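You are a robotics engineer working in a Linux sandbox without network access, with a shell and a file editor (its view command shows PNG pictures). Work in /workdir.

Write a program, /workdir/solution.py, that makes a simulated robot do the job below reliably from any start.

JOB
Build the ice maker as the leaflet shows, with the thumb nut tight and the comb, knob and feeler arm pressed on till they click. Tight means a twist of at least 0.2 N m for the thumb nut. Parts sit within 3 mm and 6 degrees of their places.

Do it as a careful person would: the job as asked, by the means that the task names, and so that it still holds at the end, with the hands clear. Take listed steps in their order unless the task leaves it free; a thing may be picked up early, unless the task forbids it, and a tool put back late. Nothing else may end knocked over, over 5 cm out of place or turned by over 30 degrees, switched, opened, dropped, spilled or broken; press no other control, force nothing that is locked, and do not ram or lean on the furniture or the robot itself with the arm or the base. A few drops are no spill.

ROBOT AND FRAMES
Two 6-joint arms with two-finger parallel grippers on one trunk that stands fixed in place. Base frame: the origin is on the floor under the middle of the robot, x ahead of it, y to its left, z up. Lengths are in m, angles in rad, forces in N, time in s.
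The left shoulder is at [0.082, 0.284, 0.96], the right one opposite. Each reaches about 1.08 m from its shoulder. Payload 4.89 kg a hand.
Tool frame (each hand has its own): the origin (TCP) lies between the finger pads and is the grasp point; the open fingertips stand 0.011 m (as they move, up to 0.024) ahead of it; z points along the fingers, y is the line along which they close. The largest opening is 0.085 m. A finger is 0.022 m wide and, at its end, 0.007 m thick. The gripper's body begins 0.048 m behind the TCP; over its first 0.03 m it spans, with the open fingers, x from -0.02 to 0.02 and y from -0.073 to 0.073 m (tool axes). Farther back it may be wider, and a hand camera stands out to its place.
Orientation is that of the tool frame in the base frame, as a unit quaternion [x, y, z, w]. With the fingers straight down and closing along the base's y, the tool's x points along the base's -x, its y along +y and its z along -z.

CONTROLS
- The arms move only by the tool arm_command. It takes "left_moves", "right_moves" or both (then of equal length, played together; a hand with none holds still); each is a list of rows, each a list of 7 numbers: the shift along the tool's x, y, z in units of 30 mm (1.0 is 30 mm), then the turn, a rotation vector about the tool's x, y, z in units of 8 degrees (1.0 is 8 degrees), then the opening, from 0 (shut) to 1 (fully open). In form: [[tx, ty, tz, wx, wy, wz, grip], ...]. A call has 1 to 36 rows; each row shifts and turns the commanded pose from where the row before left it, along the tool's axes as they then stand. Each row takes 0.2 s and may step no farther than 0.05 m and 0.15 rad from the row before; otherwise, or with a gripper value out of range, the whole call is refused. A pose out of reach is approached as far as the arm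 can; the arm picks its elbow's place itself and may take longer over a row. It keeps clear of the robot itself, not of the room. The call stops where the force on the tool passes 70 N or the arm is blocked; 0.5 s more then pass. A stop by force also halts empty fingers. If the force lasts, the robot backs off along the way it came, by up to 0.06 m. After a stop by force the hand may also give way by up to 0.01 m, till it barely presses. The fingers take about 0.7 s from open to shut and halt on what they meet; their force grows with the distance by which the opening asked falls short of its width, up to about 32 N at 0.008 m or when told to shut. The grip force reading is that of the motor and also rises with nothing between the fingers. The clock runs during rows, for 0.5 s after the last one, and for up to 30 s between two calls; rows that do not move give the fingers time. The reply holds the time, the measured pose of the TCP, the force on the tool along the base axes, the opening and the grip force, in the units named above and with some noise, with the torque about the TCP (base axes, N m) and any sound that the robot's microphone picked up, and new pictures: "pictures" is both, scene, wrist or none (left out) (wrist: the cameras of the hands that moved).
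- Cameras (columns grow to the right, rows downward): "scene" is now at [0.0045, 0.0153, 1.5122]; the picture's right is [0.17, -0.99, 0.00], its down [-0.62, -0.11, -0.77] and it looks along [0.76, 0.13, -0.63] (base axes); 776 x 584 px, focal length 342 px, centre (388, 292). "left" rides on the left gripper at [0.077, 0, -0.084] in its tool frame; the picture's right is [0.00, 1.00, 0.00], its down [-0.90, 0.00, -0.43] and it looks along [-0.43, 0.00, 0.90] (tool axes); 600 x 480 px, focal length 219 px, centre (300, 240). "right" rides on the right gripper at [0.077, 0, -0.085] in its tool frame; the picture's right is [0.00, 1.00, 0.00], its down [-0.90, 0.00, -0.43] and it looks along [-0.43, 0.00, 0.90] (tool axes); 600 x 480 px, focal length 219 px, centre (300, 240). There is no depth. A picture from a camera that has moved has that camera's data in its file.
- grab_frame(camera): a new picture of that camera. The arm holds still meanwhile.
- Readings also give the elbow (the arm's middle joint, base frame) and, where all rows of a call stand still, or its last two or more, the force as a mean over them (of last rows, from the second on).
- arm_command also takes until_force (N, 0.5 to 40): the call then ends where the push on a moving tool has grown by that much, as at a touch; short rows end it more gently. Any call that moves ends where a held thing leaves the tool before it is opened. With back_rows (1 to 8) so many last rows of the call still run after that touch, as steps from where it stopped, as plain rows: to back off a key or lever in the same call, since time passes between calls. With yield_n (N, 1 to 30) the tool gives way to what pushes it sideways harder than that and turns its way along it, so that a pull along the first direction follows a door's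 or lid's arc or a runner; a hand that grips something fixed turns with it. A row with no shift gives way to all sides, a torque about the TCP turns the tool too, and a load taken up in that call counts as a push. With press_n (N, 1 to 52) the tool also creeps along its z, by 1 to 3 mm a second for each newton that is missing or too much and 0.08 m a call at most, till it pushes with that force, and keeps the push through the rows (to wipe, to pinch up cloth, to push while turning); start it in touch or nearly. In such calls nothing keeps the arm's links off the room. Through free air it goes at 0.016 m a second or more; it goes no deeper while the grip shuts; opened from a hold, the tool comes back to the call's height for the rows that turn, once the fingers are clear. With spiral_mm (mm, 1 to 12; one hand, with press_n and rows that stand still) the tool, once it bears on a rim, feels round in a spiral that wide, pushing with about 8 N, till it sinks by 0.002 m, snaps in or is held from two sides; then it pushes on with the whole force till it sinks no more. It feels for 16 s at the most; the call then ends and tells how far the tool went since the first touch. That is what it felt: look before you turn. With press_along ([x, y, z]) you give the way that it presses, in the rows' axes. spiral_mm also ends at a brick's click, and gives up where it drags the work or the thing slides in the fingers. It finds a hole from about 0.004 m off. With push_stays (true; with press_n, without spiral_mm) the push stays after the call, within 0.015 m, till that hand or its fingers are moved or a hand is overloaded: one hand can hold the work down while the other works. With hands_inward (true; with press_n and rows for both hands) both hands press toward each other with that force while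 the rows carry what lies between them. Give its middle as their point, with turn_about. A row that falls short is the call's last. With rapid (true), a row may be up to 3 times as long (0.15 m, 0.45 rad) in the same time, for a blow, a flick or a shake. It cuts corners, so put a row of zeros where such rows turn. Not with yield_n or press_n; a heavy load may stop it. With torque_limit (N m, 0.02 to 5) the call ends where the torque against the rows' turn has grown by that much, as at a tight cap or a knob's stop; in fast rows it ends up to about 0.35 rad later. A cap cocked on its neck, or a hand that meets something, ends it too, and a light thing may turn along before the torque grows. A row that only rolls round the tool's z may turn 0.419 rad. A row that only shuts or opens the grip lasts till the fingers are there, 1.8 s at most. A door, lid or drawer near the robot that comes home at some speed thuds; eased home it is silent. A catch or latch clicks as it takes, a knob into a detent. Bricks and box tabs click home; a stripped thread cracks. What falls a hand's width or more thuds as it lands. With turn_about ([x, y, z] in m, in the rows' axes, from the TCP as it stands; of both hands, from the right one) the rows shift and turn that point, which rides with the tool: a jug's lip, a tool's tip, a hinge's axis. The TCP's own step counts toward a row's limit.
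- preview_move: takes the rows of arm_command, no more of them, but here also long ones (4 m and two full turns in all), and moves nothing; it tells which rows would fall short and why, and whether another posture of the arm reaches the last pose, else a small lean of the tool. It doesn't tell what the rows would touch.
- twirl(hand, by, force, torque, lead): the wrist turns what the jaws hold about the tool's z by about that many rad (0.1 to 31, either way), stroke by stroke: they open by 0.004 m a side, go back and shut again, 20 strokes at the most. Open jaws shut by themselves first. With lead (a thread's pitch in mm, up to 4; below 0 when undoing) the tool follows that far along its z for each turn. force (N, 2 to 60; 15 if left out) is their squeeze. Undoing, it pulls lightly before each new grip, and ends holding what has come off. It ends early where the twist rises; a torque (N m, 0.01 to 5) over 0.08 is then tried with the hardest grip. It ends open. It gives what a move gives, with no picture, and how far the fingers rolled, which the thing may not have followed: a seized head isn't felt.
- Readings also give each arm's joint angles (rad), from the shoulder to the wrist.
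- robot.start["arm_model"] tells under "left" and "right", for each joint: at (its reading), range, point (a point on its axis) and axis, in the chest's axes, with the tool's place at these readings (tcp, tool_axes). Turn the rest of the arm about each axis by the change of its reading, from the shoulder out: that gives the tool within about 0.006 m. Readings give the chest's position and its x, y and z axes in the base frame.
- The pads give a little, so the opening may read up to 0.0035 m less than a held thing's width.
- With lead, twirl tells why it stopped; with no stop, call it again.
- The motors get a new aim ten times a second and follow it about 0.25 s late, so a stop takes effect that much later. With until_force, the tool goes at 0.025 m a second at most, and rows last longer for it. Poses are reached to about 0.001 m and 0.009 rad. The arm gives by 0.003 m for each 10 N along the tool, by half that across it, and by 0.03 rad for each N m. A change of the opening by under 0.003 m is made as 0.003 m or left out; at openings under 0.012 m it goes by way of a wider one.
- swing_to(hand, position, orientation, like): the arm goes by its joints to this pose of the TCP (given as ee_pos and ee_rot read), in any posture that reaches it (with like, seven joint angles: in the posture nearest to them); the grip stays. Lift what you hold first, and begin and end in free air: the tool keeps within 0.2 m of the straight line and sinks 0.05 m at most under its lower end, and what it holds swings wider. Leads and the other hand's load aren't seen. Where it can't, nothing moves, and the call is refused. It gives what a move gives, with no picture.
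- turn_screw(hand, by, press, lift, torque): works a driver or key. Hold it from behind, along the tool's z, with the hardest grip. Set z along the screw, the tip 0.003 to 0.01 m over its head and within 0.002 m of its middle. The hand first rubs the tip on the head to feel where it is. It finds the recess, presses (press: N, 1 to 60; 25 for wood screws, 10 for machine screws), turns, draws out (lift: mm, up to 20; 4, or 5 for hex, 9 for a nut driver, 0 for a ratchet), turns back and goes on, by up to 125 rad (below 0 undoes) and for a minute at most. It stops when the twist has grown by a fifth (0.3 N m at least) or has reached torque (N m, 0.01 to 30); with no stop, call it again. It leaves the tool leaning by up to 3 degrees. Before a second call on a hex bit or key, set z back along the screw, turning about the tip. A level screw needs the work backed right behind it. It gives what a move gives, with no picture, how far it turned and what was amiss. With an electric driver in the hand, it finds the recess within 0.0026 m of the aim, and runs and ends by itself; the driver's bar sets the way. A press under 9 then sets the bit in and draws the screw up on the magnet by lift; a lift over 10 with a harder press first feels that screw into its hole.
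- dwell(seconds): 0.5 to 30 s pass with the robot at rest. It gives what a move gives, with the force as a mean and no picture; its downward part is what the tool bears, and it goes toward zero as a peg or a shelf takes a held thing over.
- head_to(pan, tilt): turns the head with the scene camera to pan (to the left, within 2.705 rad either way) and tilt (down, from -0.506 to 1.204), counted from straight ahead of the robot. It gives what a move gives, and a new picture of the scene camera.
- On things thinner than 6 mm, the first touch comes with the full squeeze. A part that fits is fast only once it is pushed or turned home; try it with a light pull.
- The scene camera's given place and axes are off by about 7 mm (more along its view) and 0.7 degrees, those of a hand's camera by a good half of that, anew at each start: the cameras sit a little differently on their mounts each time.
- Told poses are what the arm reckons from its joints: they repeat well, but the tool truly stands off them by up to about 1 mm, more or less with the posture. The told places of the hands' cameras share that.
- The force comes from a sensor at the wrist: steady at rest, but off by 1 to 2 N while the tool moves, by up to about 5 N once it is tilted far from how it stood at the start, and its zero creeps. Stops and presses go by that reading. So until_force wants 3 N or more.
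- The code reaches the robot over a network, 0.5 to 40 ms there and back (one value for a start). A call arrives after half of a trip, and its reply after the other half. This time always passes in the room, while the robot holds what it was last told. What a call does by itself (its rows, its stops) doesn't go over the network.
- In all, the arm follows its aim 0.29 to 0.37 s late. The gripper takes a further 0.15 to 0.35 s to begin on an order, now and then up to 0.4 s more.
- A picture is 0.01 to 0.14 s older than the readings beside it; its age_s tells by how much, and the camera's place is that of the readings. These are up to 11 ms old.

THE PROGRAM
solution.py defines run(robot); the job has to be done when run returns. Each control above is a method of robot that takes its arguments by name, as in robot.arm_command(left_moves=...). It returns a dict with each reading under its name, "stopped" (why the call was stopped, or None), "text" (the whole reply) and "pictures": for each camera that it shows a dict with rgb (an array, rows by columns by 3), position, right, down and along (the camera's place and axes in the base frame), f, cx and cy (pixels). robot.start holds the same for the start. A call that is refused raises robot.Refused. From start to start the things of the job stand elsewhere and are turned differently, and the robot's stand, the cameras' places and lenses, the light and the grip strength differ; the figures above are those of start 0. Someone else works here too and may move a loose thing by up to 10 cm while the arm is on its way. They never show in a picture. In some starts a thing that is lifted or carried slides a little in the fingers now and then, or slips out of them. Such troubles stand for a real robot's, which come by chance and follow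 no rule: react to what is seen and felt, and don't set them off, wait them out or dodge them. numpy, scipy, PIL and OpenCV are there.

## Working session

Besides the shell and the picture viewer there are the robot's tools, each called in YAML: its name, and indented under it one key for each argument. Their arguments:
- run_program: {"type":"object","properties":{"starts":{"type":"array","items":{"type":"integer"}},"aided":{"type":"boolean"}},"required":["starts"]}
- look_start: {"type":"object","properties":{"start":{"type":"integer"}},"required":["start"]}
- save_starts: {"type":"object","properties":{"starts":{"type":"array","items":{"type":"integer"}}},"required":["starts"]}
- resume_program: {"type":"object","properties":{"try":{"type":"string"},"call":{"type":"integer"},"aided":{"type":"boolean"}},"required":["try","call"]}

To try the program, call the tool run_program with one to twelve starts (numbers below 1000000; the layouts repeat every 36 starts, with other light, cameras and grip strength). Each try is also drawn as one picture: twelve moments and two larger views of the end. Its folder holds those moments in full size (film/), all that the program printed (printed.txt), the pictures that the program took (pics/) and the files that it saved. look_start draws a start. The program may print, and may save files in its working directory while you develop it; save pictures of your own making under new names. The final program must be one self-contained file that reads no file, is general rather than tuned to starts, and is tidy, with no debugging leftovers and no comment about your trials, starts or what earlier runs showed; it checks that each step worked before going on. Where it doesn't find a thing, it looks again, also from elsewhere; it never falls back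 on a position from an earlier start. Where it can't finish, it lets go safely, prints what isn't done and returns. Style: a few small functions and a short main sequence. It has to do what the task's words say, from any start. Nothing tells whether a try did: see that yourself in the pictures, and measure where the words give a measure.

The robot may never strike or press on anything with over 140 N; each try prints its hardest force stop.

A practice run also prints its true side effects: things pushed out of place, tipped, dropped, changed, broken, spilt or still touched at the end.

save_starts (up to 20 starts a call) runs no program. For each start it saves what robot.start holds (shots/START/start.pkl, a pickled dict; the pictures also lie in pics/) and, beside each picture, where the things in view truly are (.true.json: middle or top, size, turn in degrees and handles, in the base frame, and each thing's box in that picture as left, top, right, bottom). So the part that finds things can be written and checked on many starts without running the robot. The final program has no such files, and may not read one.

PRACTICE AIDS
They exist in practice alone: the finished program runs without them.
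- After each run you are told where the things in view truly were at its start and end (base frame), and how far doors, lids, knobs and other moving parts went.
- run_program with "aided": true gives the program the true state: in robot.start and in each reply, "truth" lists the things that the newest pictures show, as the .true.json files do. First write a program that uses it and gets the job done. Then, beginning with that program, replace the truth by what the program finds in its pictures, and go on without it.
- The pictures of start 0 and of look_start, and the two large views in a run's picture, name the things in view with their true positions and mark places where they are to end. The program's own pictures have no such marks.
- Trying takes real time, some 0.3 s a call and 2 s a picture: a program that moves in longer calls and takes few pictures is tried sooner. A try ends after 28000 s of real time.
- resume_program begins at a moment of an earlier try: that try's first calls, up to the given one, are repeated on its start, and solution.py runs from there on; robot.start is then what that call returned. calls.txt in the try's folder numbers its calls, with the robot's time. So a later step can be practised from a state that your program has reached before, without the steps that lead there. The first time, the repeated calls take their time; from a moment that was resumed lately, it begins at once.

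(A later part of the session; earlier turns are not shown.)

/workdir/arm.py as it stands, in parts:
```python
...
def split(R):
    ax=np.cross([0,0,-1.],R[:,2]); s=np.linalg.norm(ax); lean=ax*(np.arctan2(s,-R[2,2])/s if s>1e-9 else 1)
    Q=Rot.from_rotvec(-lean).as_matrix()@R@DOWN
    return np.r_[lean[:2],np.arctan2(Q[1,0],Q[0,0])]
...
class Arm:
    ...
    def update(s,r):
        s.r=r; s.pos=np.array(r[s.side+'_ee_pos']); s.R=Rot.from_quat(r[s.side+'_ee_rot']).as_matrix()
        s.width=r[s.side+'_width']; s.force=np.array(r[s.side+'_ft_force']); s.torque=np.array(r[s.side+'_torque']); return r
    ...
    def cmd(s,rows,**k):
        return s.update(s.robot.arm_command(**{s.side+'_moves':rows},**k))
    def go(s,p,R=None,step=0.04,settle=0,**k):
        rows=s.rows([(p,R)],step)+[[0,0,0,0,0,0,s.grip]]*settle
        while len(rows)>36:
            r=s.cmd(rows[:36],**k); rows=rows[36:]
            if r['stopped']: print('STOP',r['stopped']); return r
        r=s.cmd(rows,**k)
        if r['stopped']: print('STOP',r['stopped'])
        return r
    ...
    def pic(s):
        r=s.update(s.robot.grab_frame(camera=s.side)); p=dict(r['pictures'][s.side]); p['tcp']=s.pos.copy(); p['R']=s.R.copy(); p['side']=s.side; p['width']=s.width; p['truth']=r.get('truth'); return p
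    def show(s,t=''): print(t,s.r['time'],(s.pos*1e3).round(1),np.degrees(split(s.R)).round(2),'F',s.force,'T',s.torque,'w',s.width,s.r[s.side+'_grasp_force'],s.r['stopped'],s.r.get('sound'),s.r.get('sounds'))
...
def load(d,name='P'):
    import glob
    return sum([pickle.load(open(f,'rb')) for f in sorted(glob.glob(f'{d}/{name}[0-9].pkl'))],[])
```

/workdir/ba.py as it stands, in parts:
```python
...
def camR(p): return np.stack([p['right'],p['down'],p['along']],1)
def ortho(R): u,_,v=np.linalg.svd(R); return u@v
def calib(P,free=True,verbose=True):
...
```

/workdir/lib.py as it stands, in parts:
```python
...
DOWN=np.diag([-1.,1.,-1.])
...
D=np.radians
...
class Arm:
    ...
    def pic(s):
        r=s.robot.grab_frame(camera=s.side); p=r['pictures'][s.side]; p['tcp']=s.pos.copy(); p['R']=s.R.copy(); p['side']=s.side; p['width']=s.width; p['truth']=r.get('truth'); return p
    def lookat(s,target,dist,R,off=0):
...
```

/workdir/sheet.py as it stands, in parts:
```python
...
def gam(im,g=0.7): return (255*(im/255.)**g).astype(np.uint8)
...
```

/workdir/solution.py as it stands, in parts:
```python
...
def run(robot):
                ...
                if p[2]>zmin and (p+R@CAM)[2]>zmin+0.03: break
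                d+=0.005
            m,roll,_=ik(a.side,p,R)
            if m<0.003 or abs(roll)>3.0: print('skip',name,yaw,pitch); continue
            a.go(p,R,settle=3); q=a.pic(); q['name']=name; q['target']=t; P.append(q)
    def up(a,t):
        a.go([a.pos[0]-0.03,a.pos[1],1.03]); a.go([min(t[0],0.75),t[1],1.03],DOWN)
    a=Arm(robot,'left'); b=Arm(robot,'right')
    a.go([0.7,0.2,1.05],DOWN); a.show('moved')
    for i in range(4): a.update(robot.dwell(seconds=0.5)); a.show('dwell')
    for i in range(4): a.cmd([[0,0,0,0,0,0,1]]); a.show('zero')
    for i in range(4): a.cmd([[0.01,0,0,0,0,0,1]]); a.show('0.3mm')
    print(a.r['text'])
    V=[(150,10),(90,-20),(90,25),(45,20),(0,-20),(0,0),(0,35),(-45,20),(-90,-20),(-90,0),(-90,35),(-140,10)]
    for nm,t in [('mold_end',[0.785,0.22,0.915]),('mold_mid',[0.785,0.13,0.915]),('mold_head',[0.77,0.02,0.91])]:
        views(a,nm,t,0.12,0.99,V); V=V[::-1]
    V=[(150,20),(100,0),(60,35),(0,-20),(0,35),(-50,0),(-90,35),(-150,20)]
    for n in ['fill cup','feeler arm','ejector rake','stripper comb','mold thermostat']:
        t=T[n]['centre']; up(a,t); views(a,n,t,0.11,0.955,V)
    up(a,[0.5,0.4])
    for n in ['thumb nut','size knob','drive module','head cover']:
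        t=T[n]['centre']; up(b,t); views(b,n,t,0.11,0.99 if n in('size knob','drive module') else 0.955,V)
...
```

```bash
cd /workdir; head -14 runs/006_start0/printed.txt; python3 - <<'EOF'
s=open('arm.py').read()
s=s.replace("r=s.update(s.robot.grab_frame(camera=s.side));","r=s.robot.grab_frame(camera=s.side);")
open('arm.py','w').write(s)
s=open('solution.py').read()
a=s.index("    a.go([0.7,0.2,1.05]"); b=s.index("    V=[(150,10)")
s=s[:a]+s[b:]
open('solution.py','w').write(s)
EOF
```

```text
moved 3.2 [ 700.   200.3 1050.6] [ 0.   -0.11  0.  ] F [-0.2  0.4  0.3] T [-0.05 -0.02  0.  ] w 0.0851 0.1 None None None
dwell 4.2 [ 700.   200.3 1050.6] [0. 0. 0.] F [-0.1  0.3  0.2] T [-0.04 -0.01  0.  ] w 0.0851 0.1 None None None
dwell 5.3 [ 699.9  200.3 1050.6] [0. 0. 0.] F [-0.1  0.2  0.2] T [-0.02 -0.02  0.  ] w 0.0851 0.0 None None None
dwell 6.3 [ 700.   200.3 1050.6] [0. 0. 0.] F [-0.1  0.2  0.4] T [-0.02 -0.03  0.  ] w 0.0851 0.1 None None None
dwell 7.3 [ 700.   200.3 1050.6] [0. 0. 0.] F [-0.2  0.3  0.1] T [-0.04 -0.02  0.  ] w 0.0851 0.0 None None None
zero 9.1 [ 700.2  199.3 1050.6] [0. 0. 0.] F [0.  0.2 0.2] T [-0.02  0.    0.01] w 0.0851 0.2 None None None
zero 9.9 [ 700.2  199.3 1050.6] [0. 0. 0.] F [0.  0.3 0.1] T [-0.04  0.01  0.  ] w 0.0851 0.1 None None None
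zero 10.8 [ 700.2  199.2 1050.6] [0. 0. 0.] F [0.2 0.2 0.1] T [-0.03  0.02  0.  ] w 0.0851 0.0 None None None
zero 11.7 [ 700.2  199.3 1050.6] [0. 0. 0.] F [-0.1  0.5  0.2] T [-0.07 -0.02  0.01] w 0.0851 0.1 None None None
0.3mm 12.5 [ 700.2  199.2 1050.6] [0. 0. 0.] F [-0.1  0.5  0.2] T [-0.07 -0.02  0.01] w 0.0851 0.1 None None None
0.3mm 13.4 [ 700.2  199.2 1050.6] [0. 0. 0.] F [0.  0.3 0. ] T [-0.04 -0.01  0.01] w 0.0851 0.1 None None None
0.3mm 14.3 [ 700.2  199.3 1050.6] [0. 0. 0.] F [0.1 0.4 0. ] T [-0.06  0.01  0.  ] w 0.0851 0.0 None None None
0.3mm 15.1 [ 699.1  198.8 1050.6] [ 0.   -0.11  0.  ] F [-0.1  0.1  0.2] T [-0.01 -0.02  0.02] w 0.0851 0.0 None None None
time: 15.1
```

run_program:
  starts: [0]
  aided: true

```text
start 0: the program ran to its end; ended at 369 s after 219 calls; force stops 0; side effects: none; picture: runs/007_start0/film.png
truly, at the start (base frame, m): ejector rake middle [0.716, 0.378, 0.9], turned 158.0 degrees; fill cup middle [0.636, 0.039, 0.908], turned 102.0 degrees; mold thermostat middle [0.841, 0.334, 0.893], turned 44.0 degrees; drive module middle [0.853, -0.094, 0.91], turned 21.0 degrees; head cover middle [0.782, -0.269, 0.905], turned -66.0 degrees; stripper comb middle [0.718, 0.553, 0.893], turned -129.0 degrees; thumb nut middle [0.659, -0.107, 0.893], turned 66.0 degrees; size knob middle [0.76, -0.059, 0.892], turned -51.0 degrees; feeler arm middle [0.663, 0.171, 0.894], turned -92.0 degrees
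truly, at the end (base frame, m): ejector rake middle [0.716, 0.378, 0.9], turned 158.0 degrees; fill cup middle [0.627, 0.037, 0.908], turned 93.0 degrees; mold thermostat middle [0.841, 0.334, 0.893], turned 44.0 degrees; drive module middle [0.853, -0.094, 0.91], turned 21.0 degrees; head cover middle [0.782, -0.269, 0.905], turned -66.0 degrees; thumb nut middle [0.659, -0.107, 0.893], turned 66.0 degrees; size knob middle [0.76, -0.059, 0.892], turned -51.0 degrees; feeler arm middle [0.663, 0.171, 0.894], turned -92.0 degrees; ice mold middle [0.714, 0.12, 0.926], turned -90.0 degrees; leaflet middle [1.027, 0.103, 1.018], turned -95.0 degrees; bread roll middle [0.95, 0.44, 0.908]
truly, parts that move: sandwich press plate turns from 0 (shut) to 100 (open) degrees: -0 at the start, -0 to -0 on the way, -0 at the end; sandwich press switch turns from -7 (shut) to 7 (open) degrees: -7 at the start, -7 to -7 on the way, -7 at the end; relay drawer slides from 0 (shut) to 110 (open) mm: 0 at the start, 0 to 0 on the way, 0 at the end; door switch drawer slides from 0 (shut) to 110 (open) mm: 0 at the start, 0 to 0 on the way, 0 at the end; union drawer slides from 0 (shut) to 110 (open) mm: 0 at the start, 0 to 0 on the way, 0 at the end
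skip mold_end 0 -20
skip mold_mid 0 -20
skip mold_head 90 25
skip mold_head 0 -20
skip mold_head -90 -20
skip fill cup 150 20
skip stripper comb -150 20
skip mold thermostat 0 -20
skip size knob 0 -20
skip size knob -90 35
skip size knob -150 20
skip drive module 150 20
skip drive module 0 -20
skip drive module -90 35
skip drive module -150 20
down 354.9 [785.   90.6 919.8] [-0.4  -0.24 90.16] F [-0.2 -0.5 -0.1] T [ 0.06 -0.06 -0.01] w 0.0851 0.1 None None None
grip 357.0 [785.3  90.8 919.8] [-0.49 -0.16 90.  ] F [0.2 0.3 0.6] T [-0.14  0.02  0.02] w 0.0787 32.2 None None None
dwell 358.0 [785.3  90.7 919.7] [-0.49 -0.16 89.84] F [-2.6  0.5  0.5] T [ 0.03 -0.01 -0.07] w 0.0787 32.3 None None None
lift 359.9 [785.9  90.1 930.2] [-0.57 -0.4  89.84] F [-0.3 -0.4 -9.4] T [ 0.03 -0.09 -0.05] w 0.0787 30.9 None None None
dwell 360.9 [785.9  90.1 930.2] [-0.57 -0.4  89.84] F [-0.5 -0.2 -9.6] T [ 0.01 -0.12 -0.05] w 0.0787 31.3 None None None
pull 364.2 [726.1  90.3 930.1] [-2.400e-01 -8.000e-02  8.992e+01] F [ 0.  -0.2 -8.9] T [ 0.01 -0.05 -0.03] w 0.0787 31.1 None None None
down 366.2 [726.2  90.2 919.8] [-0.32  0.   89.92] F [ 0.2 -1.1 -5.2] T [ 0.31  0.   -0.08] w 0.0787 31.3 None None None
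```

```bash
cd /workdir; cp runs/007_start0/P?.pkl data/; cat > solution.py <<'EOF'
import sys; sys.path.insert(0,'/workdir')
from arm import *
np.set_printoptions(suppress=True,linewidth=200)
def run(robot):
    a=Arm(robot,'left')
    def sh(t): print(t,a.r['time'],(a.pos*1e3).round(1),np.degrees(split(a.R)).round(1),a.r['left_joint angles'])
    a.go([0.7,0.2,1.0],DOWN); sh('moved')
    for ax in range(3):
        for i in range(9):
            r=[0,0,0,0,0,0,1]; r[ax]=0.01; a.cmd([r]); sh(f'ax{ax} .3')
    for i in range(6):
        a.cmd([[0,0,0,0,0,0.025,1]]); sh('roll .2')
    for i in range(6):
        a.cmd([[0.05,0,0,0,0,0,1]]); sh('x 1.5')
    for i in range(6):
        a.cmd([[0,0,0.1,0,0,0,1]]); sh('z 3')
    for i in range(6):
        a.cmd([[0,0,(-1)**(i+1)*0.1,0,0,0,1]]*3); sh('z 9')
    for i in range(4):
        a.cmd([[0,0,-0.1,0,0,0,1]]*3+[[0,0,0.1,0,0,0,1]]*3); sh('z updown')
    for i in range(4):
        a.cmd([[0,0,0,0,0,0,1]]*3); sh('zero')
    for i in range(4):
        a.cmd([[0,0,0.03,0,0,0,1]]*3,until_force=5); sh('uf 2.7')
    for i in range(4):
        a.cmd([[0,0,0.0,0,0,0,.5+.1*i]]); sh('grip')
EOF
```

```text
(no output)
```

run_program:
  starts: [0]
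  aided: true

```text
start 0: the program ran to its end; ended at 73 s after 68 calls; force stops 0; side effects: none; picture: runs/008_start0/film.png
truly, at the start (base frame, m): ejector rake middle [0.716, 0.378, 0.9], turned 158.0 degrees; fill cup middle [0.636, 0.039, 0.908], turned 102.0 degrees; mold thermostat middle [0.841, 0.334, 0.893], turned 44.0 degrees; drive module middle [0.853, -0.094, 0.91], turned 21.0 degrees; head cover middle [0.782, -0.269, 0.905], turned -66.0 degrees; stripper comb middle [0.718, 0.553, 0.893], turned -129.0 degrees; thumb nut middle [0.659, -0.107, 0.893], turned 66.0 degrees; size knob middle [0.76, -0.059, 0.892], turned -51.0 degrees; feeler arm middle [0.663, 0.171, 0.894], turned -92.0 degrees
truly, at the end (base frame, m): ejector rake middle [0.716, 0.378, 0.9], turned 158.0 degrees; fill cup middle [0.636, 0.039, 0.908], turned 102.0 degrees; mold thermostat middle [0.841, 0.334, 0.893], turned 44.0 degrees; drive module middle [0.853, -0.094, 0.91], turned 21.0 degrees; head cover middle [0.782, -0.269, 0.905], turned -66.0 degrees; stripper comb middle [0.718, 0.553, 0.893], turned -129.0 degrees; thumb nut middle [0.659, -0.107, 0.893], turned 66.0 degrees; size knob middle [0.76, -0.059, 0.892], turned -51.0 degrees; feeler arm middle [0.663, 0.171, 0.894], turned -92.0 degrees; ice mold middle [0.774, 0.121, 0.926], turned -90.0 degrees; leaflet middle [1.027, 0.103, 1.018], turned -95.0 degrees; bread roll middle [0.95, 0.44, 0.908]; bread roll middle [0.87, 0.56, 0.908]
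0.113]
z 3 38.0 [688.7 202.5 991.9] [ 0.  0. -1.] [0.131, 0.428, 0.0, 1.435, 1.864, 1.571, 0.113]
z 3 38.9 [689.  202.6 988.6] [-0.  -0.1 -1. ] [0.131, 0.429, 0.0, 1.44, 1.871, 1.571, 0.113]
z 3 39.7 [688.7 202.7 986. ] [ 0.  0. -1.] [0.131, 0.431, 0.0, 1.445, 1.878, 1.571, 0.113]
z 3 40.6 [688.9 202.5 982.5] [ 0.  0. -1.] [0.131, 0.435, 0.0, 1.45, 1.885, 1.571, 0.113]
z 3 41.5 [688.8 202.6 979.8] [ 0.  0. -1.] [0.131, 0.436, 0.0, 1.456, 1.892, 1.571, 0.113]
z 9 42.7 [688.9 202.5 988.7] [-0.  -0.1 -1. ] [0.131, 0.429, 0.0, 1.44, 1.871, 1.571, 0.113]
z 9 44.0 [689.  202.6 979.9] [ 0.  0. -1.] [0.131, 0.436, 0.0, 1.454, 1.89, 1.571, 0.113]
z 9 45.3 [688.9 202.4 988.7] [-0.  -0.1 -1. ] [0.131, 0.429, 0.0, 1.44, 1.871, 1.571, 0.113]
z 9 46.5 [689.3 202.5 979.6] [ 0.  0. -1.] [0.131, 0.436, 0.0, 1.454, 1.892, 1.571, 0.113]
z 9 47.8 [689.  202.3 989. ] [-0.  -0.1 -1. ] [0.131, 0.429, 0.0, 1.44, 1.871, 1.571, 0.113]
z 9 49.1 [689.1 202.2 980. ] [ 0.  0. -1.] [0.131, 0.436, 0.0, 1.454, 1.89, 1.571, 0.113]
z updown 50.9 [689.1 202.2 979.7] [ 0.  0. -1.] [0.131, 0.436, 0.0, 1.454, 1.89, 1.571, 0.113]
z updown 52.8 [689.  202.1 980.1] [ 0.  0. -1.] [0.131, 0.436, 0.0, 1.454, 1.89, 1.571, 0.113]
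z updown 54.7 [689.  202.  980.1] [ 0.  0. -1.] [0.131, 0.436, 0.0, 1.454, 1.89, 1.571, 0.113]
z updown 56.5 [688.8 202.7 980.1] [ 0.  0. -1.] [0.131, 0.436, 0.0, 1.454, 1.89, 1.571, 0.113]
zero 57.8 [688.8 202.7 980.3] [ 0.  0. -1.] [0.131, 0.436, 0.0, 1.454, 1.89, 1.571, 0.113]
zero 59.1 [688.8 202.7 980.2] [ 0.  0. -1.] [0.129, 0.436, 0.0, 1.454, 1.89, 1.571, 0.113]
zero 60.3 [688.8 202.7 980.2] [ 0.  0. -1.] [0.129, 0.436, 0.0, 1.454, 1.89, 1.571, 0.113]
zero 61.6 [688.8 202.7 980.2] [ 0.  0. -1.] [0.131, 0.436, 0.0, 1.454, 1.89, 1.571, 0.113]
uf 2.7 62.9 [688.8 202.8 977.1] [ 0.  0. -1.] [0.131, 0.438, 0.0, 1.459, 1.897, 1.571, 0.113]
uf 2.7 64.1 [688.8 202.8 974.4] [ 0.  0. -1.] [0.131, 0.44, 0.0, 1.464, 1.904, 1.571, 0.113]
uf 2.7 65.4 [688.8 202.7 972.1] [ 0.  0. -1.] [0.131, 0.442, 0.0, 1.468, 1.909, 1.571, 0.113]
uf 2.7 66.7 [688.6 202.8 968.9] [ 0.  0. -1.] [0.131, 0.445, 0.0, 1.471, 1.916, 1.571, 0.113]
grip 68.8 [688.6 202.8 968.9] [ 0.  0. -1.] [0.131, 0.445, 0.0, 1.471, 1.916, 1.571, 0.113]
grip 70.2 [688.6 202.8 968.9] [ 0.  0. -1.] [0.131, 0.445, 0.0, 1.471, 1.916, 1.571, 0.113]
grip 71.5 [688.6 202.8 968.9] [ 0.  0. -1.] [0.131, 0.445, 0.0, 1.471, 1.916, 1.571, 0.113]
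grip 72.8 [688.6 202.8 968.9] [ 0.  0. -1.] [0.131, 0.445, 0.0, 1.471, 1.916, 1.571, 0.113]
```

```bash
cd /workdir; cat $(ls -d runs/*|tail -1)/printed.txt
```

```text
moved 2.5 [ 700.1  199.2 1000.2] [ 0.1  0.1 -0. ] [0.133, 0.452, 0.0, 1.377, 1.826, 1.573, 0.134]
ax0 .3 3.4 [ 700.4  199.7 1000.3] [0. 0. 0.] [0.133, 0.45, 0.0, 1.381, 1.831, 1.571, 0.133]
ax0 .3 4.2 [ 700.4  199.7 1000.4] [0. 0. 0.] [0.133, 0.45, 0.0, 1.381, 1.831, 1.571, 0.133]
ax0 .3 5.1 [ 699.5  199.5 1000.3] [0. 0. 0.] [0.133, 0.449, 0.0, 1.382, 1.831, 1.571, 0.133]
ax0 .3 6.0 [ 699.5  199.5 1000.4] [0. 0. 0.] [0.133, 0.449, 0.0, 1.382, 1.831, 1.571, 0.133]
ax0 .3 6.8 [ 699.5  199.5 1000.3] [0. 0. 0.] [0.133, 0.449, 0.0, 1.382, 1.831, 1.571, 0.133]
ax0 .3 7.7 [ 699.5  199.5 1000.3] [0. 0. 0.] [0.133, 0.449, 0.0, 1.382, 1.831, 1.571, 0.133]
ax0 .3 8.6 [ 698.5  199.2 1000.5] [0. 0. 0.] [0.133, 0.445, 0.0, 1.386, 1.833, 1.571, 0.134]
ax0 .3 9.4 [ 698.5  199.2 1000.4] [0. 0. 0.] [0.133, 0.445, 0.0, 1.386, 1.833, 1.571, 0.134]
ax0 .3 10.3 [ 698.5  199.2 1000.4] [0. 0. 0.] [0.133, 0.445, 0.0, 1.386, 1.833, 1.571, 0.134]
ax1 .3 11.2 [ 698.2  200.7 1000.1] [0. 0. 0.] [0.133, 0.445, 0.0, 1.388, 1.833, 1.571, 0.133]
ax1 .3 12.0 [ 698.2  200.7 1000.2] [0. 0. 0.] [0.133, 0.445, 0.0, 1.388, 1.833, 1.571, 0.133]
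ax1 .3 12.9 [ 698.2  200.7 1000.1] [0. 0. 0.] [0.133, 0.445, 0.0, 1.388, 1.833, 1.571, 0.133]
ax1 .3 13.8 [ 698.   201.2 1000.2] [0. 0. 0.] [0.131, 0.443, 0.0, 1.389, 1.834, 1.571, 0.131]
ax1 .3 14.6 [ 697.9  201.2 1000.2] [0. 0. 0.] [0.131, 0.443, 0.0, 1.389, 1.834, 1.571, 0.131]
ax1 .3 15.5 [ 697.9  201.2 1000.2] [0. 0. 0.] [0.131, 0.443, 0.0, 1.389, 1.834, 1.571, 0.131]
ax1 .3 16.4 [ 697.9  201.2 1000.2] [0. 0. 0.] [0.131, 0.443, 0.0, 1.389, 1.834, 1.571, 0.131]
ax1 .3 17.2 [ 697.9  202.3 1000.2] [0. 0. 0.] [0.129, 0.442, 0.0, 1.391, 1.834, 1.571, 0.129]
ax1 .3 18.1 [ 697.9  202.2 1000.2] [0. 0. 0.] [0.129, 0.442, 0.0, 1.391, 1.834, 1.571, 0.129]
ax2 .3 19.0 [ 697.9  202.3 1000.2] [0. 0. 0.] [0.129, 0.442, 0.0, 1.391, 1.834, 1.571, 0.129]
ax2 .3 19.8 [ 697.8  202.2 1000.2] [0. 0. 0.] [0.129, 0.442, 0.0, 1.391, 1.834, 1.571, 0.129]
ax2 .3 20.7 [697.8 202.  999.4] [0. 0. 0.] [0.129, 0.443, 0.0, 1.393, 1.836, 1.571, 0.129]
ax2 .3 21.6 [697.8 202.  999.4] [0. 0. 0.] [0.129, 0.443, 0.0, 1.393, 1.836, 1.571, 0.129]
ax2 .3 22.4 [697.8 202.  999.4] [0. 0. 0.] [0.129, 0.443, 0.0, 1.393, 1.836, 1.571, 0.129]
ax2 .3 23.3 [697.8 202.  999.4] [0. 0. 0.] [0.129, 0.443, 0.0, 1.393, 1.836, 1.571, 0.129]
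ax2 .3 24.1 [698.  202.2 998.3] [0. 0. 0.] [0.129, 0.443, 0.0, 1.395, 1.84, 1.571, 0.129]
ax2 .3 25.0 [698.  202.2 998.3] [0. 0. 0.] [0.129, 0.443, 0.0, 1.395, 1.84, 1.571, 0.129]
ax2 .3 25.9 [698.  202.2 998.3] [0. 0. 0.] [0.129, 0.443, 0.0, 1.395, 1.84, 1.571, 0.129]
roll .2 26.8 [698.  202.2 998.3] [0. 0. 0.] [0.129, 0.443, 0.0, 1.395, 1.84, 1.571, 0.129]
roll .2 27.6 [698.  202.2 998.3] [ 0.   0.  -0.5] [0.129, 0.443, 0.0, 1.395, 1.84, 1.571, 0.12]
roll .2 28.5 [698.  202.2 998.3] [ 0.   0.  -0.5] [0.129, 0.443, 0.0, 1.395, 1.84, 1.571, 0.12]
roll .2 29.4 [698.  202.2 998.3] [ 0.  0. -1.] [0.129, 0.443, 0.0, 1.395, 1.84, 1.571, 0.112]
roll .2 30.2 [698.  202.2 998.3] [ 0.  0. -1.] [0.129, 0.443, 0.0, 1.395, 1.84, 1.571, 0.112]
roll .2 31.1 [698.  202.2 998.3] [ 0.  0. -1.] [0.129, 0.443, 0.0, 1.395, 1.84, 1.571, 0.112]
x 1.5 31.9 [696.1 201.8 998.4] [ 0.  0. -1.] [0.129, 0.44, 0.0, 1.4, 1.841, 1.571, 0.113]
x 1.5 32.8 [694.9 202.8 998.3] [-0.  -0.1 -1. ] [0.129, 0.436, 0.0, 1.405, 1.843, 1.571, 0.112]
x 1.5 33.7 [693.4 202.5 998.3] [-0.  -0.1 -1. ] [0.129, 0.433, 0.0, 1.41, 1.845, 1.571, 0.112]
x 1.5 34.5 [692.2 202.4 998.2] [-0.  -0.1 -1. ] [0.131, 0.431, 0.0, 1.414, 1.845, 1.571, 0.113]
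x 1.5 35.4 [690.1 202.9 998.6] [-0.  -0.1 -1. ] [0.129, 0.426, 0.0, 1.421, 1.848, 1.571, 0.112]
x 1.5 36.3 [688.9 202.7 998.3] [ 0.  0. -1.] [0.131, 0.424, 0.0, 1.424, 1.848, 1.571, 0.113]
z 3 37.1 [688.9 202.8 995.1] [ 0.  0. -1.] [0.131, 0.426, 0.0, 1.429, 1.855, 1.571, 0.113]
z 3 38.0 [688.7 202.5 991.9] [ 0.  0. -1.] [0.131, 0.428, 0.0, 1.435, 1.864, 1.571, 0.113]
z 3 38.9 [689.  202.6 988.6] [-0.  -0.1 -1. ] [0.131, 0.429, 0.0, 1.44, 1.871, 1.571, 0.113]
z 3 39.7 [688.7 202.7 986. ] [ 0.  0. -1.] [0.131, 0.431, 0.0, 1.445, 1.878, 1.571, 0.113]
z 3 40.6 [688.9 202.5 982.5] [ 0.  0. -1.] [0.131, 0.435, 0.0, 1.45, 1.885, 1.571, 0.113]
z 3 41.5 [688.8 202.6 979.8] [ 0.  0. -1.] [0.131, 0.436, 0.0, 1.456, 1.892, 1.571, 0.113]
z 9 42.7 [688.9 202.5 988.7] [-0.  -0.1 -1. ] [0.131, 0.429, 0.0, 1.44, 1.871, 1.571, 0.113]
z 9 44.0 [689.  202.6 979.9] [ 0.  0. -1.] [0.131, 0.436, 0.0, 1.454, 1.89, 1.571, 0.113]
z 9 45.3 [688.9 202.4 988.7] [-0.  -0.1 -1. ] [0.131, 0.429, 0.0, 1.44, 1.871, 1.571, 0.113]
z 9 46.5 [689.3 202.5 979.6] [ 0.  0. -1.] [0.131, 0.436, 0.0, 1.454, 1.892, 1.571, 0.113]
z 9 47.8 [689.  202.3 989. ] [-0.  -0.1 -1. ] [0.131, 0.429, 0.0, 1.44, 1.871, 1.571, 0.113]
z 9 49.1 [689.1 202.2 980. ] [ 0.  0. -1.] [0.131, 0.436, 0.0, 1.454, 1.89, 1.571, 0.113]
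z updown 50.9 [689.1 202.2 979.7] [ 0.  0. -1.] [0.131, 0.436, 0.0, 1.454, 1.89, 1.571, 0.113]
z updown 52.8 [689.  202.1 980.1] [ 0.  0. -1.] [0.131, 0.436, 0.0, 1.454, 1.89, 1.571, 0.113]
z updown 54.7 [689.  202.  980.1] [ 0.  0. -1.] [0.131, 0.436, 0.0, 1.454, 1.89, 1.571, 0.113]
z updown 56.5 [688.8 202.7 980.1] [ 0.  0. -1.] [0.131, 0.436, 0.0, 1.454, 1.89, 1.571, 0.113]
zero 57.8 [688.8 202.7 980.3] [ 0.  0. -1.] [0.131, 0.436, 0.0, 1.454, 1.89, 1.571, 0.113]
zero 59.1 [688.8 202.7 980.2] [ 0.  0. -1.] [0.129, 0.436, 0.0, 1.454, 1.89, 1.571, 0.113]
zero 60.3 [688.8 202.7 980.2] [ 0.  0. -1.] [0.129, 0.436, 0.0, 1.454, 1.89, 1.571, 0.113]
zero 61.6 [688.8 202.7 980.2] [ 0.  0. -1.] [0.131, 0.436, 0.0, 1.454, 1.89, 1.571, 0.113]
uf 2.7 62.9 [688.8 202.8 977.1] [ 0.  0. -1.] [0.131, 0.438, 0.0, 1.459, 1.897, 1.571, 0.113]
uf 2.7 64.1 [688.8 202.8 974.4] [ 0.  0. -1.] [0.131, 0.44, 0.0, 1.464, 1.904, 1.571, 0.113]
uf 2.7 65.4 [688.8 202.7 972.1] [ 0.  0. -1.] [0.131, 0.442, 0.0, 1.468, 1.909, 1.571, 0.113]
uf 2.7 66.7 [688.6 202.8 968.9] [ 0.  0. -1.] [0.131, 0.445, 0.0, 1.471, 1.916, 1.571, 0.113]
grip 68.8 [688.6 202.8 968.9] [ 0.  0. -1.] [0.131, 0.445, 0.0, 1.471, 1.916, 1.571, 0.113]
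grip 70.2 [688.6 202.8 968.9] [ 0.  0. -1.] [0.131, 0.445, 0.0, 1.471, 1.916, 1.571, 0.113]
grip 71.5 [688.6 202.8 968.9] [ 0.  0. -1.] [0.131, 0.445, 0.0, 1.471, 1.916, 1.571, 0.113]
grip 72.8 [688.6 202.8 968.9] [ 0.  0. -1.] [0.131, 0.445, 0.0, 1.471, 1.916, 1.571, 0.113]
```

```bash
cd /workdir; python3 - <<'EOF'
from arm import *
from ba import camR,ortho,calib
np.set_printoptions(suppress=True,linewidth=200)
P=load('data')
for side in ['left','right']:
    Q=[p for p in P if p['side']==side]
    A=np.array([np.r_[p['R'].T@(p['position']-p['tcp'])*1e3,Rot.from_matrix(p['R'].T@camR(p)).as_euler('zyx',degrees=True)] for p in Q]); print(np.median(A,0).round(3),A.std(0).round(3))
    A=[]
    for s in range(36):
        d=pickle.load(open(f'shots/{s}/start.pkl','rb')); p=d['pictures'][side]; R=Rot.from_quat(d[side+'_ee_rot']).as_matrix()
        A.append(np.r_[R.T@(p['position']-d[side+'_ee_pos'])*1e3,Rot.from_matrix(R.T@camR(p)).as_euler('zyx',degrees=True)])
    A=np.array(A); print(A[:6].round(2),A.mean(0).round(2),A.std(0).round(2))
print([(i,p['name']) for i,p in enumerate(P) if i==0 or P[i-1]['name']!=p['name']])
p=P[[i for i,p in enumerate(P) if p['name']=='stripper comb'][3]]
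from sheet import gam
cv2.imwrite('v/a.png',cv2.resize(gam(p['rgb'][180:,:,::-1],0.55),None,fx=3,fy=3,interpolation=cv2.INTER_CUBIC))
EOF
```

```text
[ 76.913  -0.299 -84.544  90.092 -25.497   0.08 ] [0.554 0.617 0.305 0.055 0.06  0.063]
[[ 77.1   -0.73 -84.6   90.09 -25.55   0.14]
 [ 76.4    0.9  -84.4   90.03 -25.48  -0.01]
 [ 76.23  -0.45 -84.65  90.08 -25.45   0.1 ]
 [ 77.    -0.8  -84.4   89.97 -25.5   -0.02]
 [ 77.37  -0.46 -84.45  90.01 -25.46   0.01]
 [ 76.    -0.33 -84.7   90.05 -25.55   0.12]] [ 76.86   0.11 -84.59  90.01 -25.49   0.02] [0.54 0.62 0.18 0.07 0.06 0.06]
[ 76.586   0.01  -85.873  90.104 -25.472   0.078] [0.508 0.389 0.247 0.06  0.056 0.052]
[[ 76.5    0.27 -86.    90.17 -25.51   0.19]
 [ 77.1   -0.15 -86.2   90.08 -25.51   0.01]
 [ 77.1    0.   -85.8   90.   -25.48   0.04]
 [ 76.8    0.33 -86.    89.91 -25.5   -0.12]
 [ 76.4    0.2  -85.7   89.95 -25.47  -0.01]
 [ 77.17   0.46 -85.95  90.11 -25.51   0.11]] [ 76.84  -0.02 -85.82  90.01 -25.49   0.02] [0.62 0.35 0.56 0.08 0.05 0.07]
[(0, 'mold_end'), (11, 'mold_mid'), (22, 'mold_head'), (31, 'fill cup'), (38, 'feeler arm'), (46, 'ejector rake'), (54, 'stripper comb'), (61, 'mold thermostat'), (68, 'thumb nut'), (76, 'size knob'), (81, 'drive module'), (85, 'head cover')]
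```

View /workdir/v/a.png

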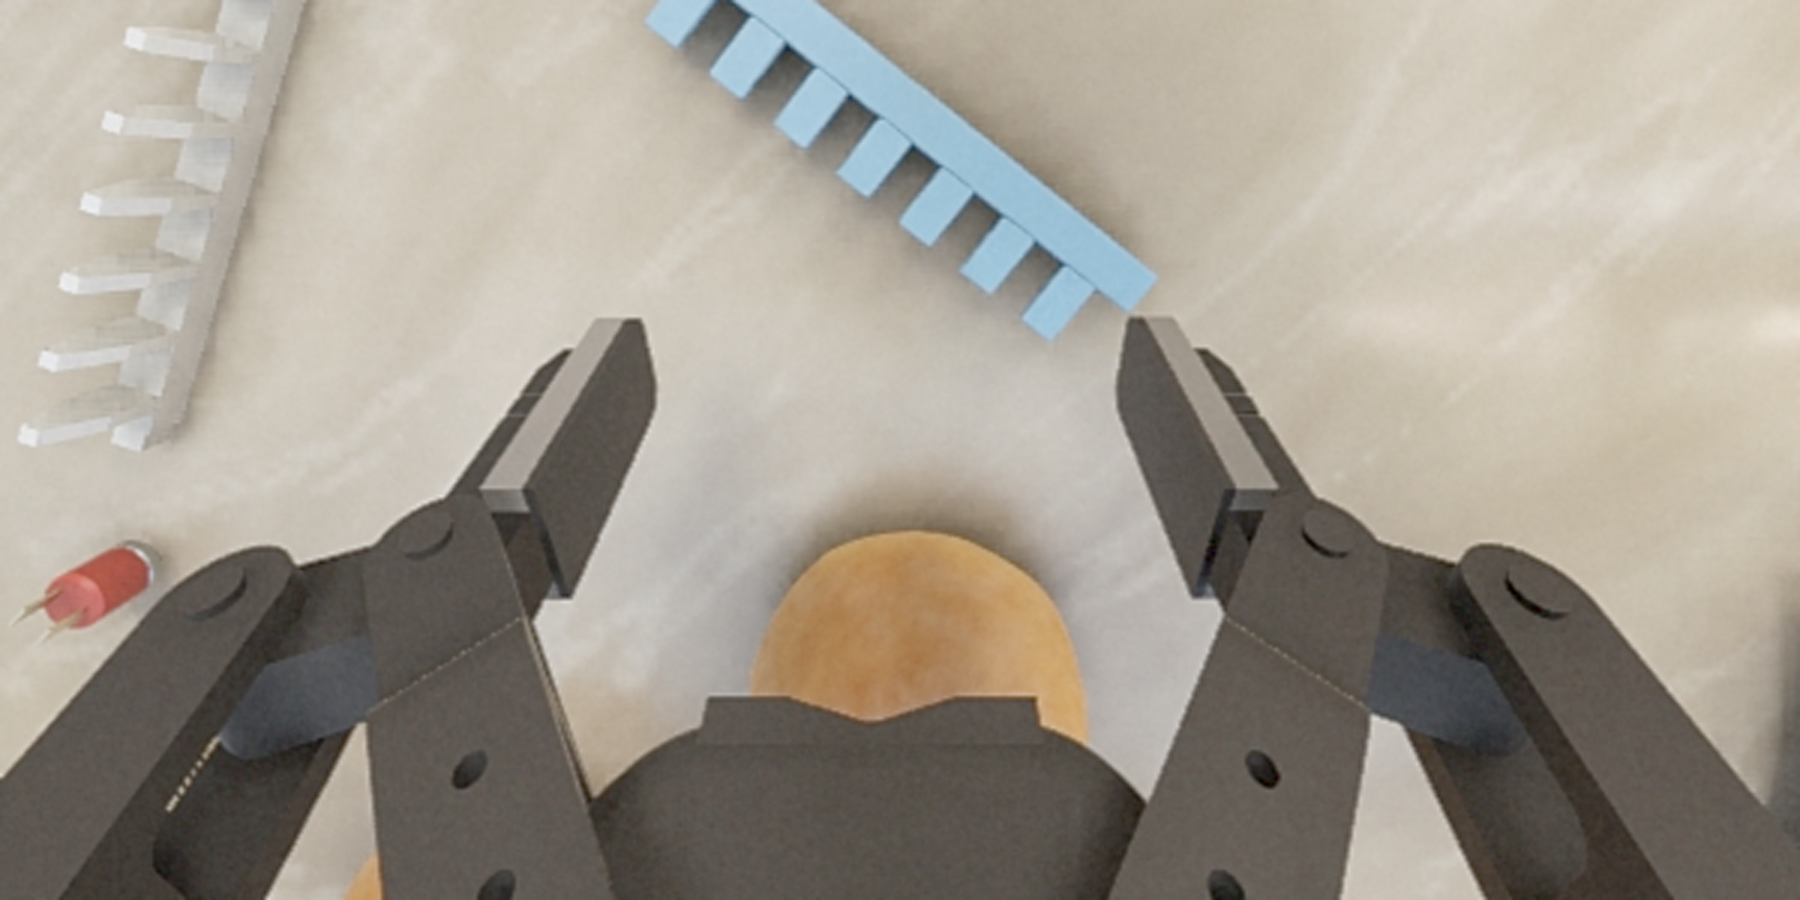

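```bash
cd /workdir; python3 - <<'EOF'
from arm import *
from ba import camR,ortho,calib
np.set_printoptions(suppress=True,linewidth=200)
P=load('data')
a=D(25.5); MR=np.array([[0,1,0],[-np.cos(a),0,-np.sin(a)],[-np.sin(a),0,np.cos(a)]]).T
for side in ['left','right']:
    Q=[p for p in P if p['side']==side]
    Rs=[ortho(camR(p))@MR.T for p in Q]
    A=np.vstack([np.c_[R,np.eye(3)] for R in Rs]); b=np.concatenate([p['position']-p['tcp'] for p in Q])*1e3
    x=np.linalg.lstsq(A,b)[0]; print(x.round(2),(b-A@x).std())
    e=(b-A[:,:3]@x[:3]).reshape(-1,3)
    for p,ee,R in list(zip(Q,e,Rs))[:22]: print(p['tcp'],np.degrees(split(R)).round(),ee.round(1))
Q=[p for p in P if p['side']=='left'][:46:2]
calib(Q,False)
for p in Q: p['position']=p['tcp']+ortho(camR(p))@MR.T@[.0769,0,-.0846]
calib(Q,False)
EOF
```

```text
[ 76.83  -0.16 -84.59  -0.44  -0.73  -0.01] 0.1548269350466474
[0.781  0.2218 0.9917] [  5.   8. 150.] [-0.4 -0.6 -0.1]
[0.7855 0.2617 0.995 ] [-20.   0.  90.] [-0.6 -1.1 -0.1]
[0.7855 0.2003 0.9929] [25.  0. 90.] [-0.4 -0.6 -0. ]
[0.7778 0.2138 0.9914] [ 14. -14.  45.] [-0.5 -0.6 -0.2]
[0.8005 0.2199 0.9938] [-0. -0.  0.] [-0.3 -0.6  0.1]
[0.7404 0.2202 0.9978] [ -0. -35.  -0.] [-0.5 -0.9 -0.1]
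[0.7783 0.2262 0.9908] [-14. -14. -45.] [-0.6 -0.7  0.2]
[0.7848 0.1787 0.9939] [ 20.  -0. -90.] [-0.3 -0.8 -0.1]
[0.7854 0.204  0.9951] [ -0.  -0. -90.] [-0.4 -0.8  0.1]
[0.7847 0.2652 0.9965] [-35.   0. -90.] [-0.7 -0.8  0.2]
[0.7816 0.2174 0.9915] [  -6.    8. -140.] [-0.5 -0.7  0. ]
[0.7824 0.1271 0.9916] [  -6.    8. -140.] [-0.4 -0.8  0.1]
[0.7849 0.1751 0.9976] [-35.  -0. -90.] [-0.6 -0.7  0.2]
[0.7851 0.1142 0.9949] [  0.  -0. -90.] [-0.6 -0.8  0.1]
[0.7847 0.0884 0.9936] [ 20.  -0. -90.] [-0.5 -0.5  0.1]
[0.778  0.1368 0.9918] [-14. -14. -45.] [-0.2 -0.9  0.1]
[0.7406 0.1299 0.9967] [  0. -35.  -0.] [-0.7 -0.9  0.3]
[0.8    0.1298 0.9943] [-0. -0. -0.] [-0.3 -0.7 -0.3]
[0.7782 0.1236 0.9911] [ 14. -14.  45.] [-0.4 -0.6 -0.2]
[0.7854 0.1103 0.9927] [25. -0. 90.] [-0.4 -0.7 -0. ]
[0.7856 0.1716 0.9951] [-20.  -0.  90.] [-0.8 -0.8 -0.1]
[0.7807 0.1326 0.9912] [  5.   8. 150.] [-0.5 -0.7 -0.2]
[ 76.88  -0.13 -84.63   0.43   0.19   1.32] 0.1346988567652528
[ 0.6588 -0.1066  0.9585] [ 10.  17. 150.] [0.4 0.1 1.3]
[ 0.6556 -0.0865  0.9578] [ -0.  -0. 100.] [ 0.2 -0.   1. ]
[ 0.6463 -0.1284  0.9614] [ 30. -18.  60.] [0.4 0.1 1.3]
[ 0.7006 -0.107   0.9571] [ 0. 20. -0.] [0.5 0.  1.4]
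[ 0.635  -0.1068  0.9617] [ -0. -35.   0.] [0.1 0.1 1.3]
[ 0.6717 -0.1235  0.9584] [  0.  -0. -50.] [0.6 0.2 1.2]
[ 0.6597 -0.0826  0.9611] [-35.   0. -90.] [0.3 0.2 1.4]
[ 0.6585 -0.1067  0.9578] [ -10.   17. -150.] [0.4 0.1 1. ]
[ 0.7846 -0.0739  0.9906] [ 10.  17. 150.] [0.6 0.3 1.4]
[ 0.7587 -0.0501  0.9902] [  0.  -0. 100.] [0.5 0.3 1.3]
[ 0.7208 -0.1265  0.9978] [ 30. -17.  60.] [0.3 0.2 1.3]
[ 0.6824 -0.0591  0.997 ] [ -0. -35.  -0.] [0.4 0.2 1.6]
[ 0.7651 -0.0655  0.99  ] [  0.  -0. -50.] [0.5 0.2 1.4]
[ 0.8501 -0.0801  0.9936] [ -0.   0. 100.] [0.5 0.4 1.3]
[ 0.829  -0.1369  0.9955] [ 30. -17.  60.] [0.5 0.2 1.4]
[ 0.8039 -0.0941  0.9954] [ -0. -35.   0.] [0.5 0.3 1.4]
[ 0.8619 -0.1047  0.9936] [  0.  -0. -50.] [0.3 0.2 1.6]
[ 0.7726 -0.2631  0.9581] [ 10.  17. 150.] [0.5 0.1 1.2]
[ 0.7772 -0.2435  0.9566] [  0.   0. 100.] [0.5 0.1 1.1]
[ 0.7782 -0.276   0.9621] [ 30. -18.  60.] [0.4 0.4 1.3]
[ 0.8242 -0.2687  0.9589] [-0. 20. -0.] [0.4 0.3 1.4]
[ 0.7735 -0.2685  0.9621] [  0. -35.  -0.] [0.8 0.4 1.3]
3373 1615 rms 0.278 t mm [ 3.12 -3.39 -0.53] r deg [-0.047 -0.156  0.215] f,k [ 0. -0.] sd [0.11 0.1  0.14 0.34 0.36 0.28 0.   0.  ]
3373 1622 rms 0.282 t mm [ 2.88 -3.44 -0.08] r deg [-0.08  -0.11   0.186] f,k [ 0. -0.] sd [0.11 0.11 0.15 0.35 0.34 0.29 0.   0.  ]
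```

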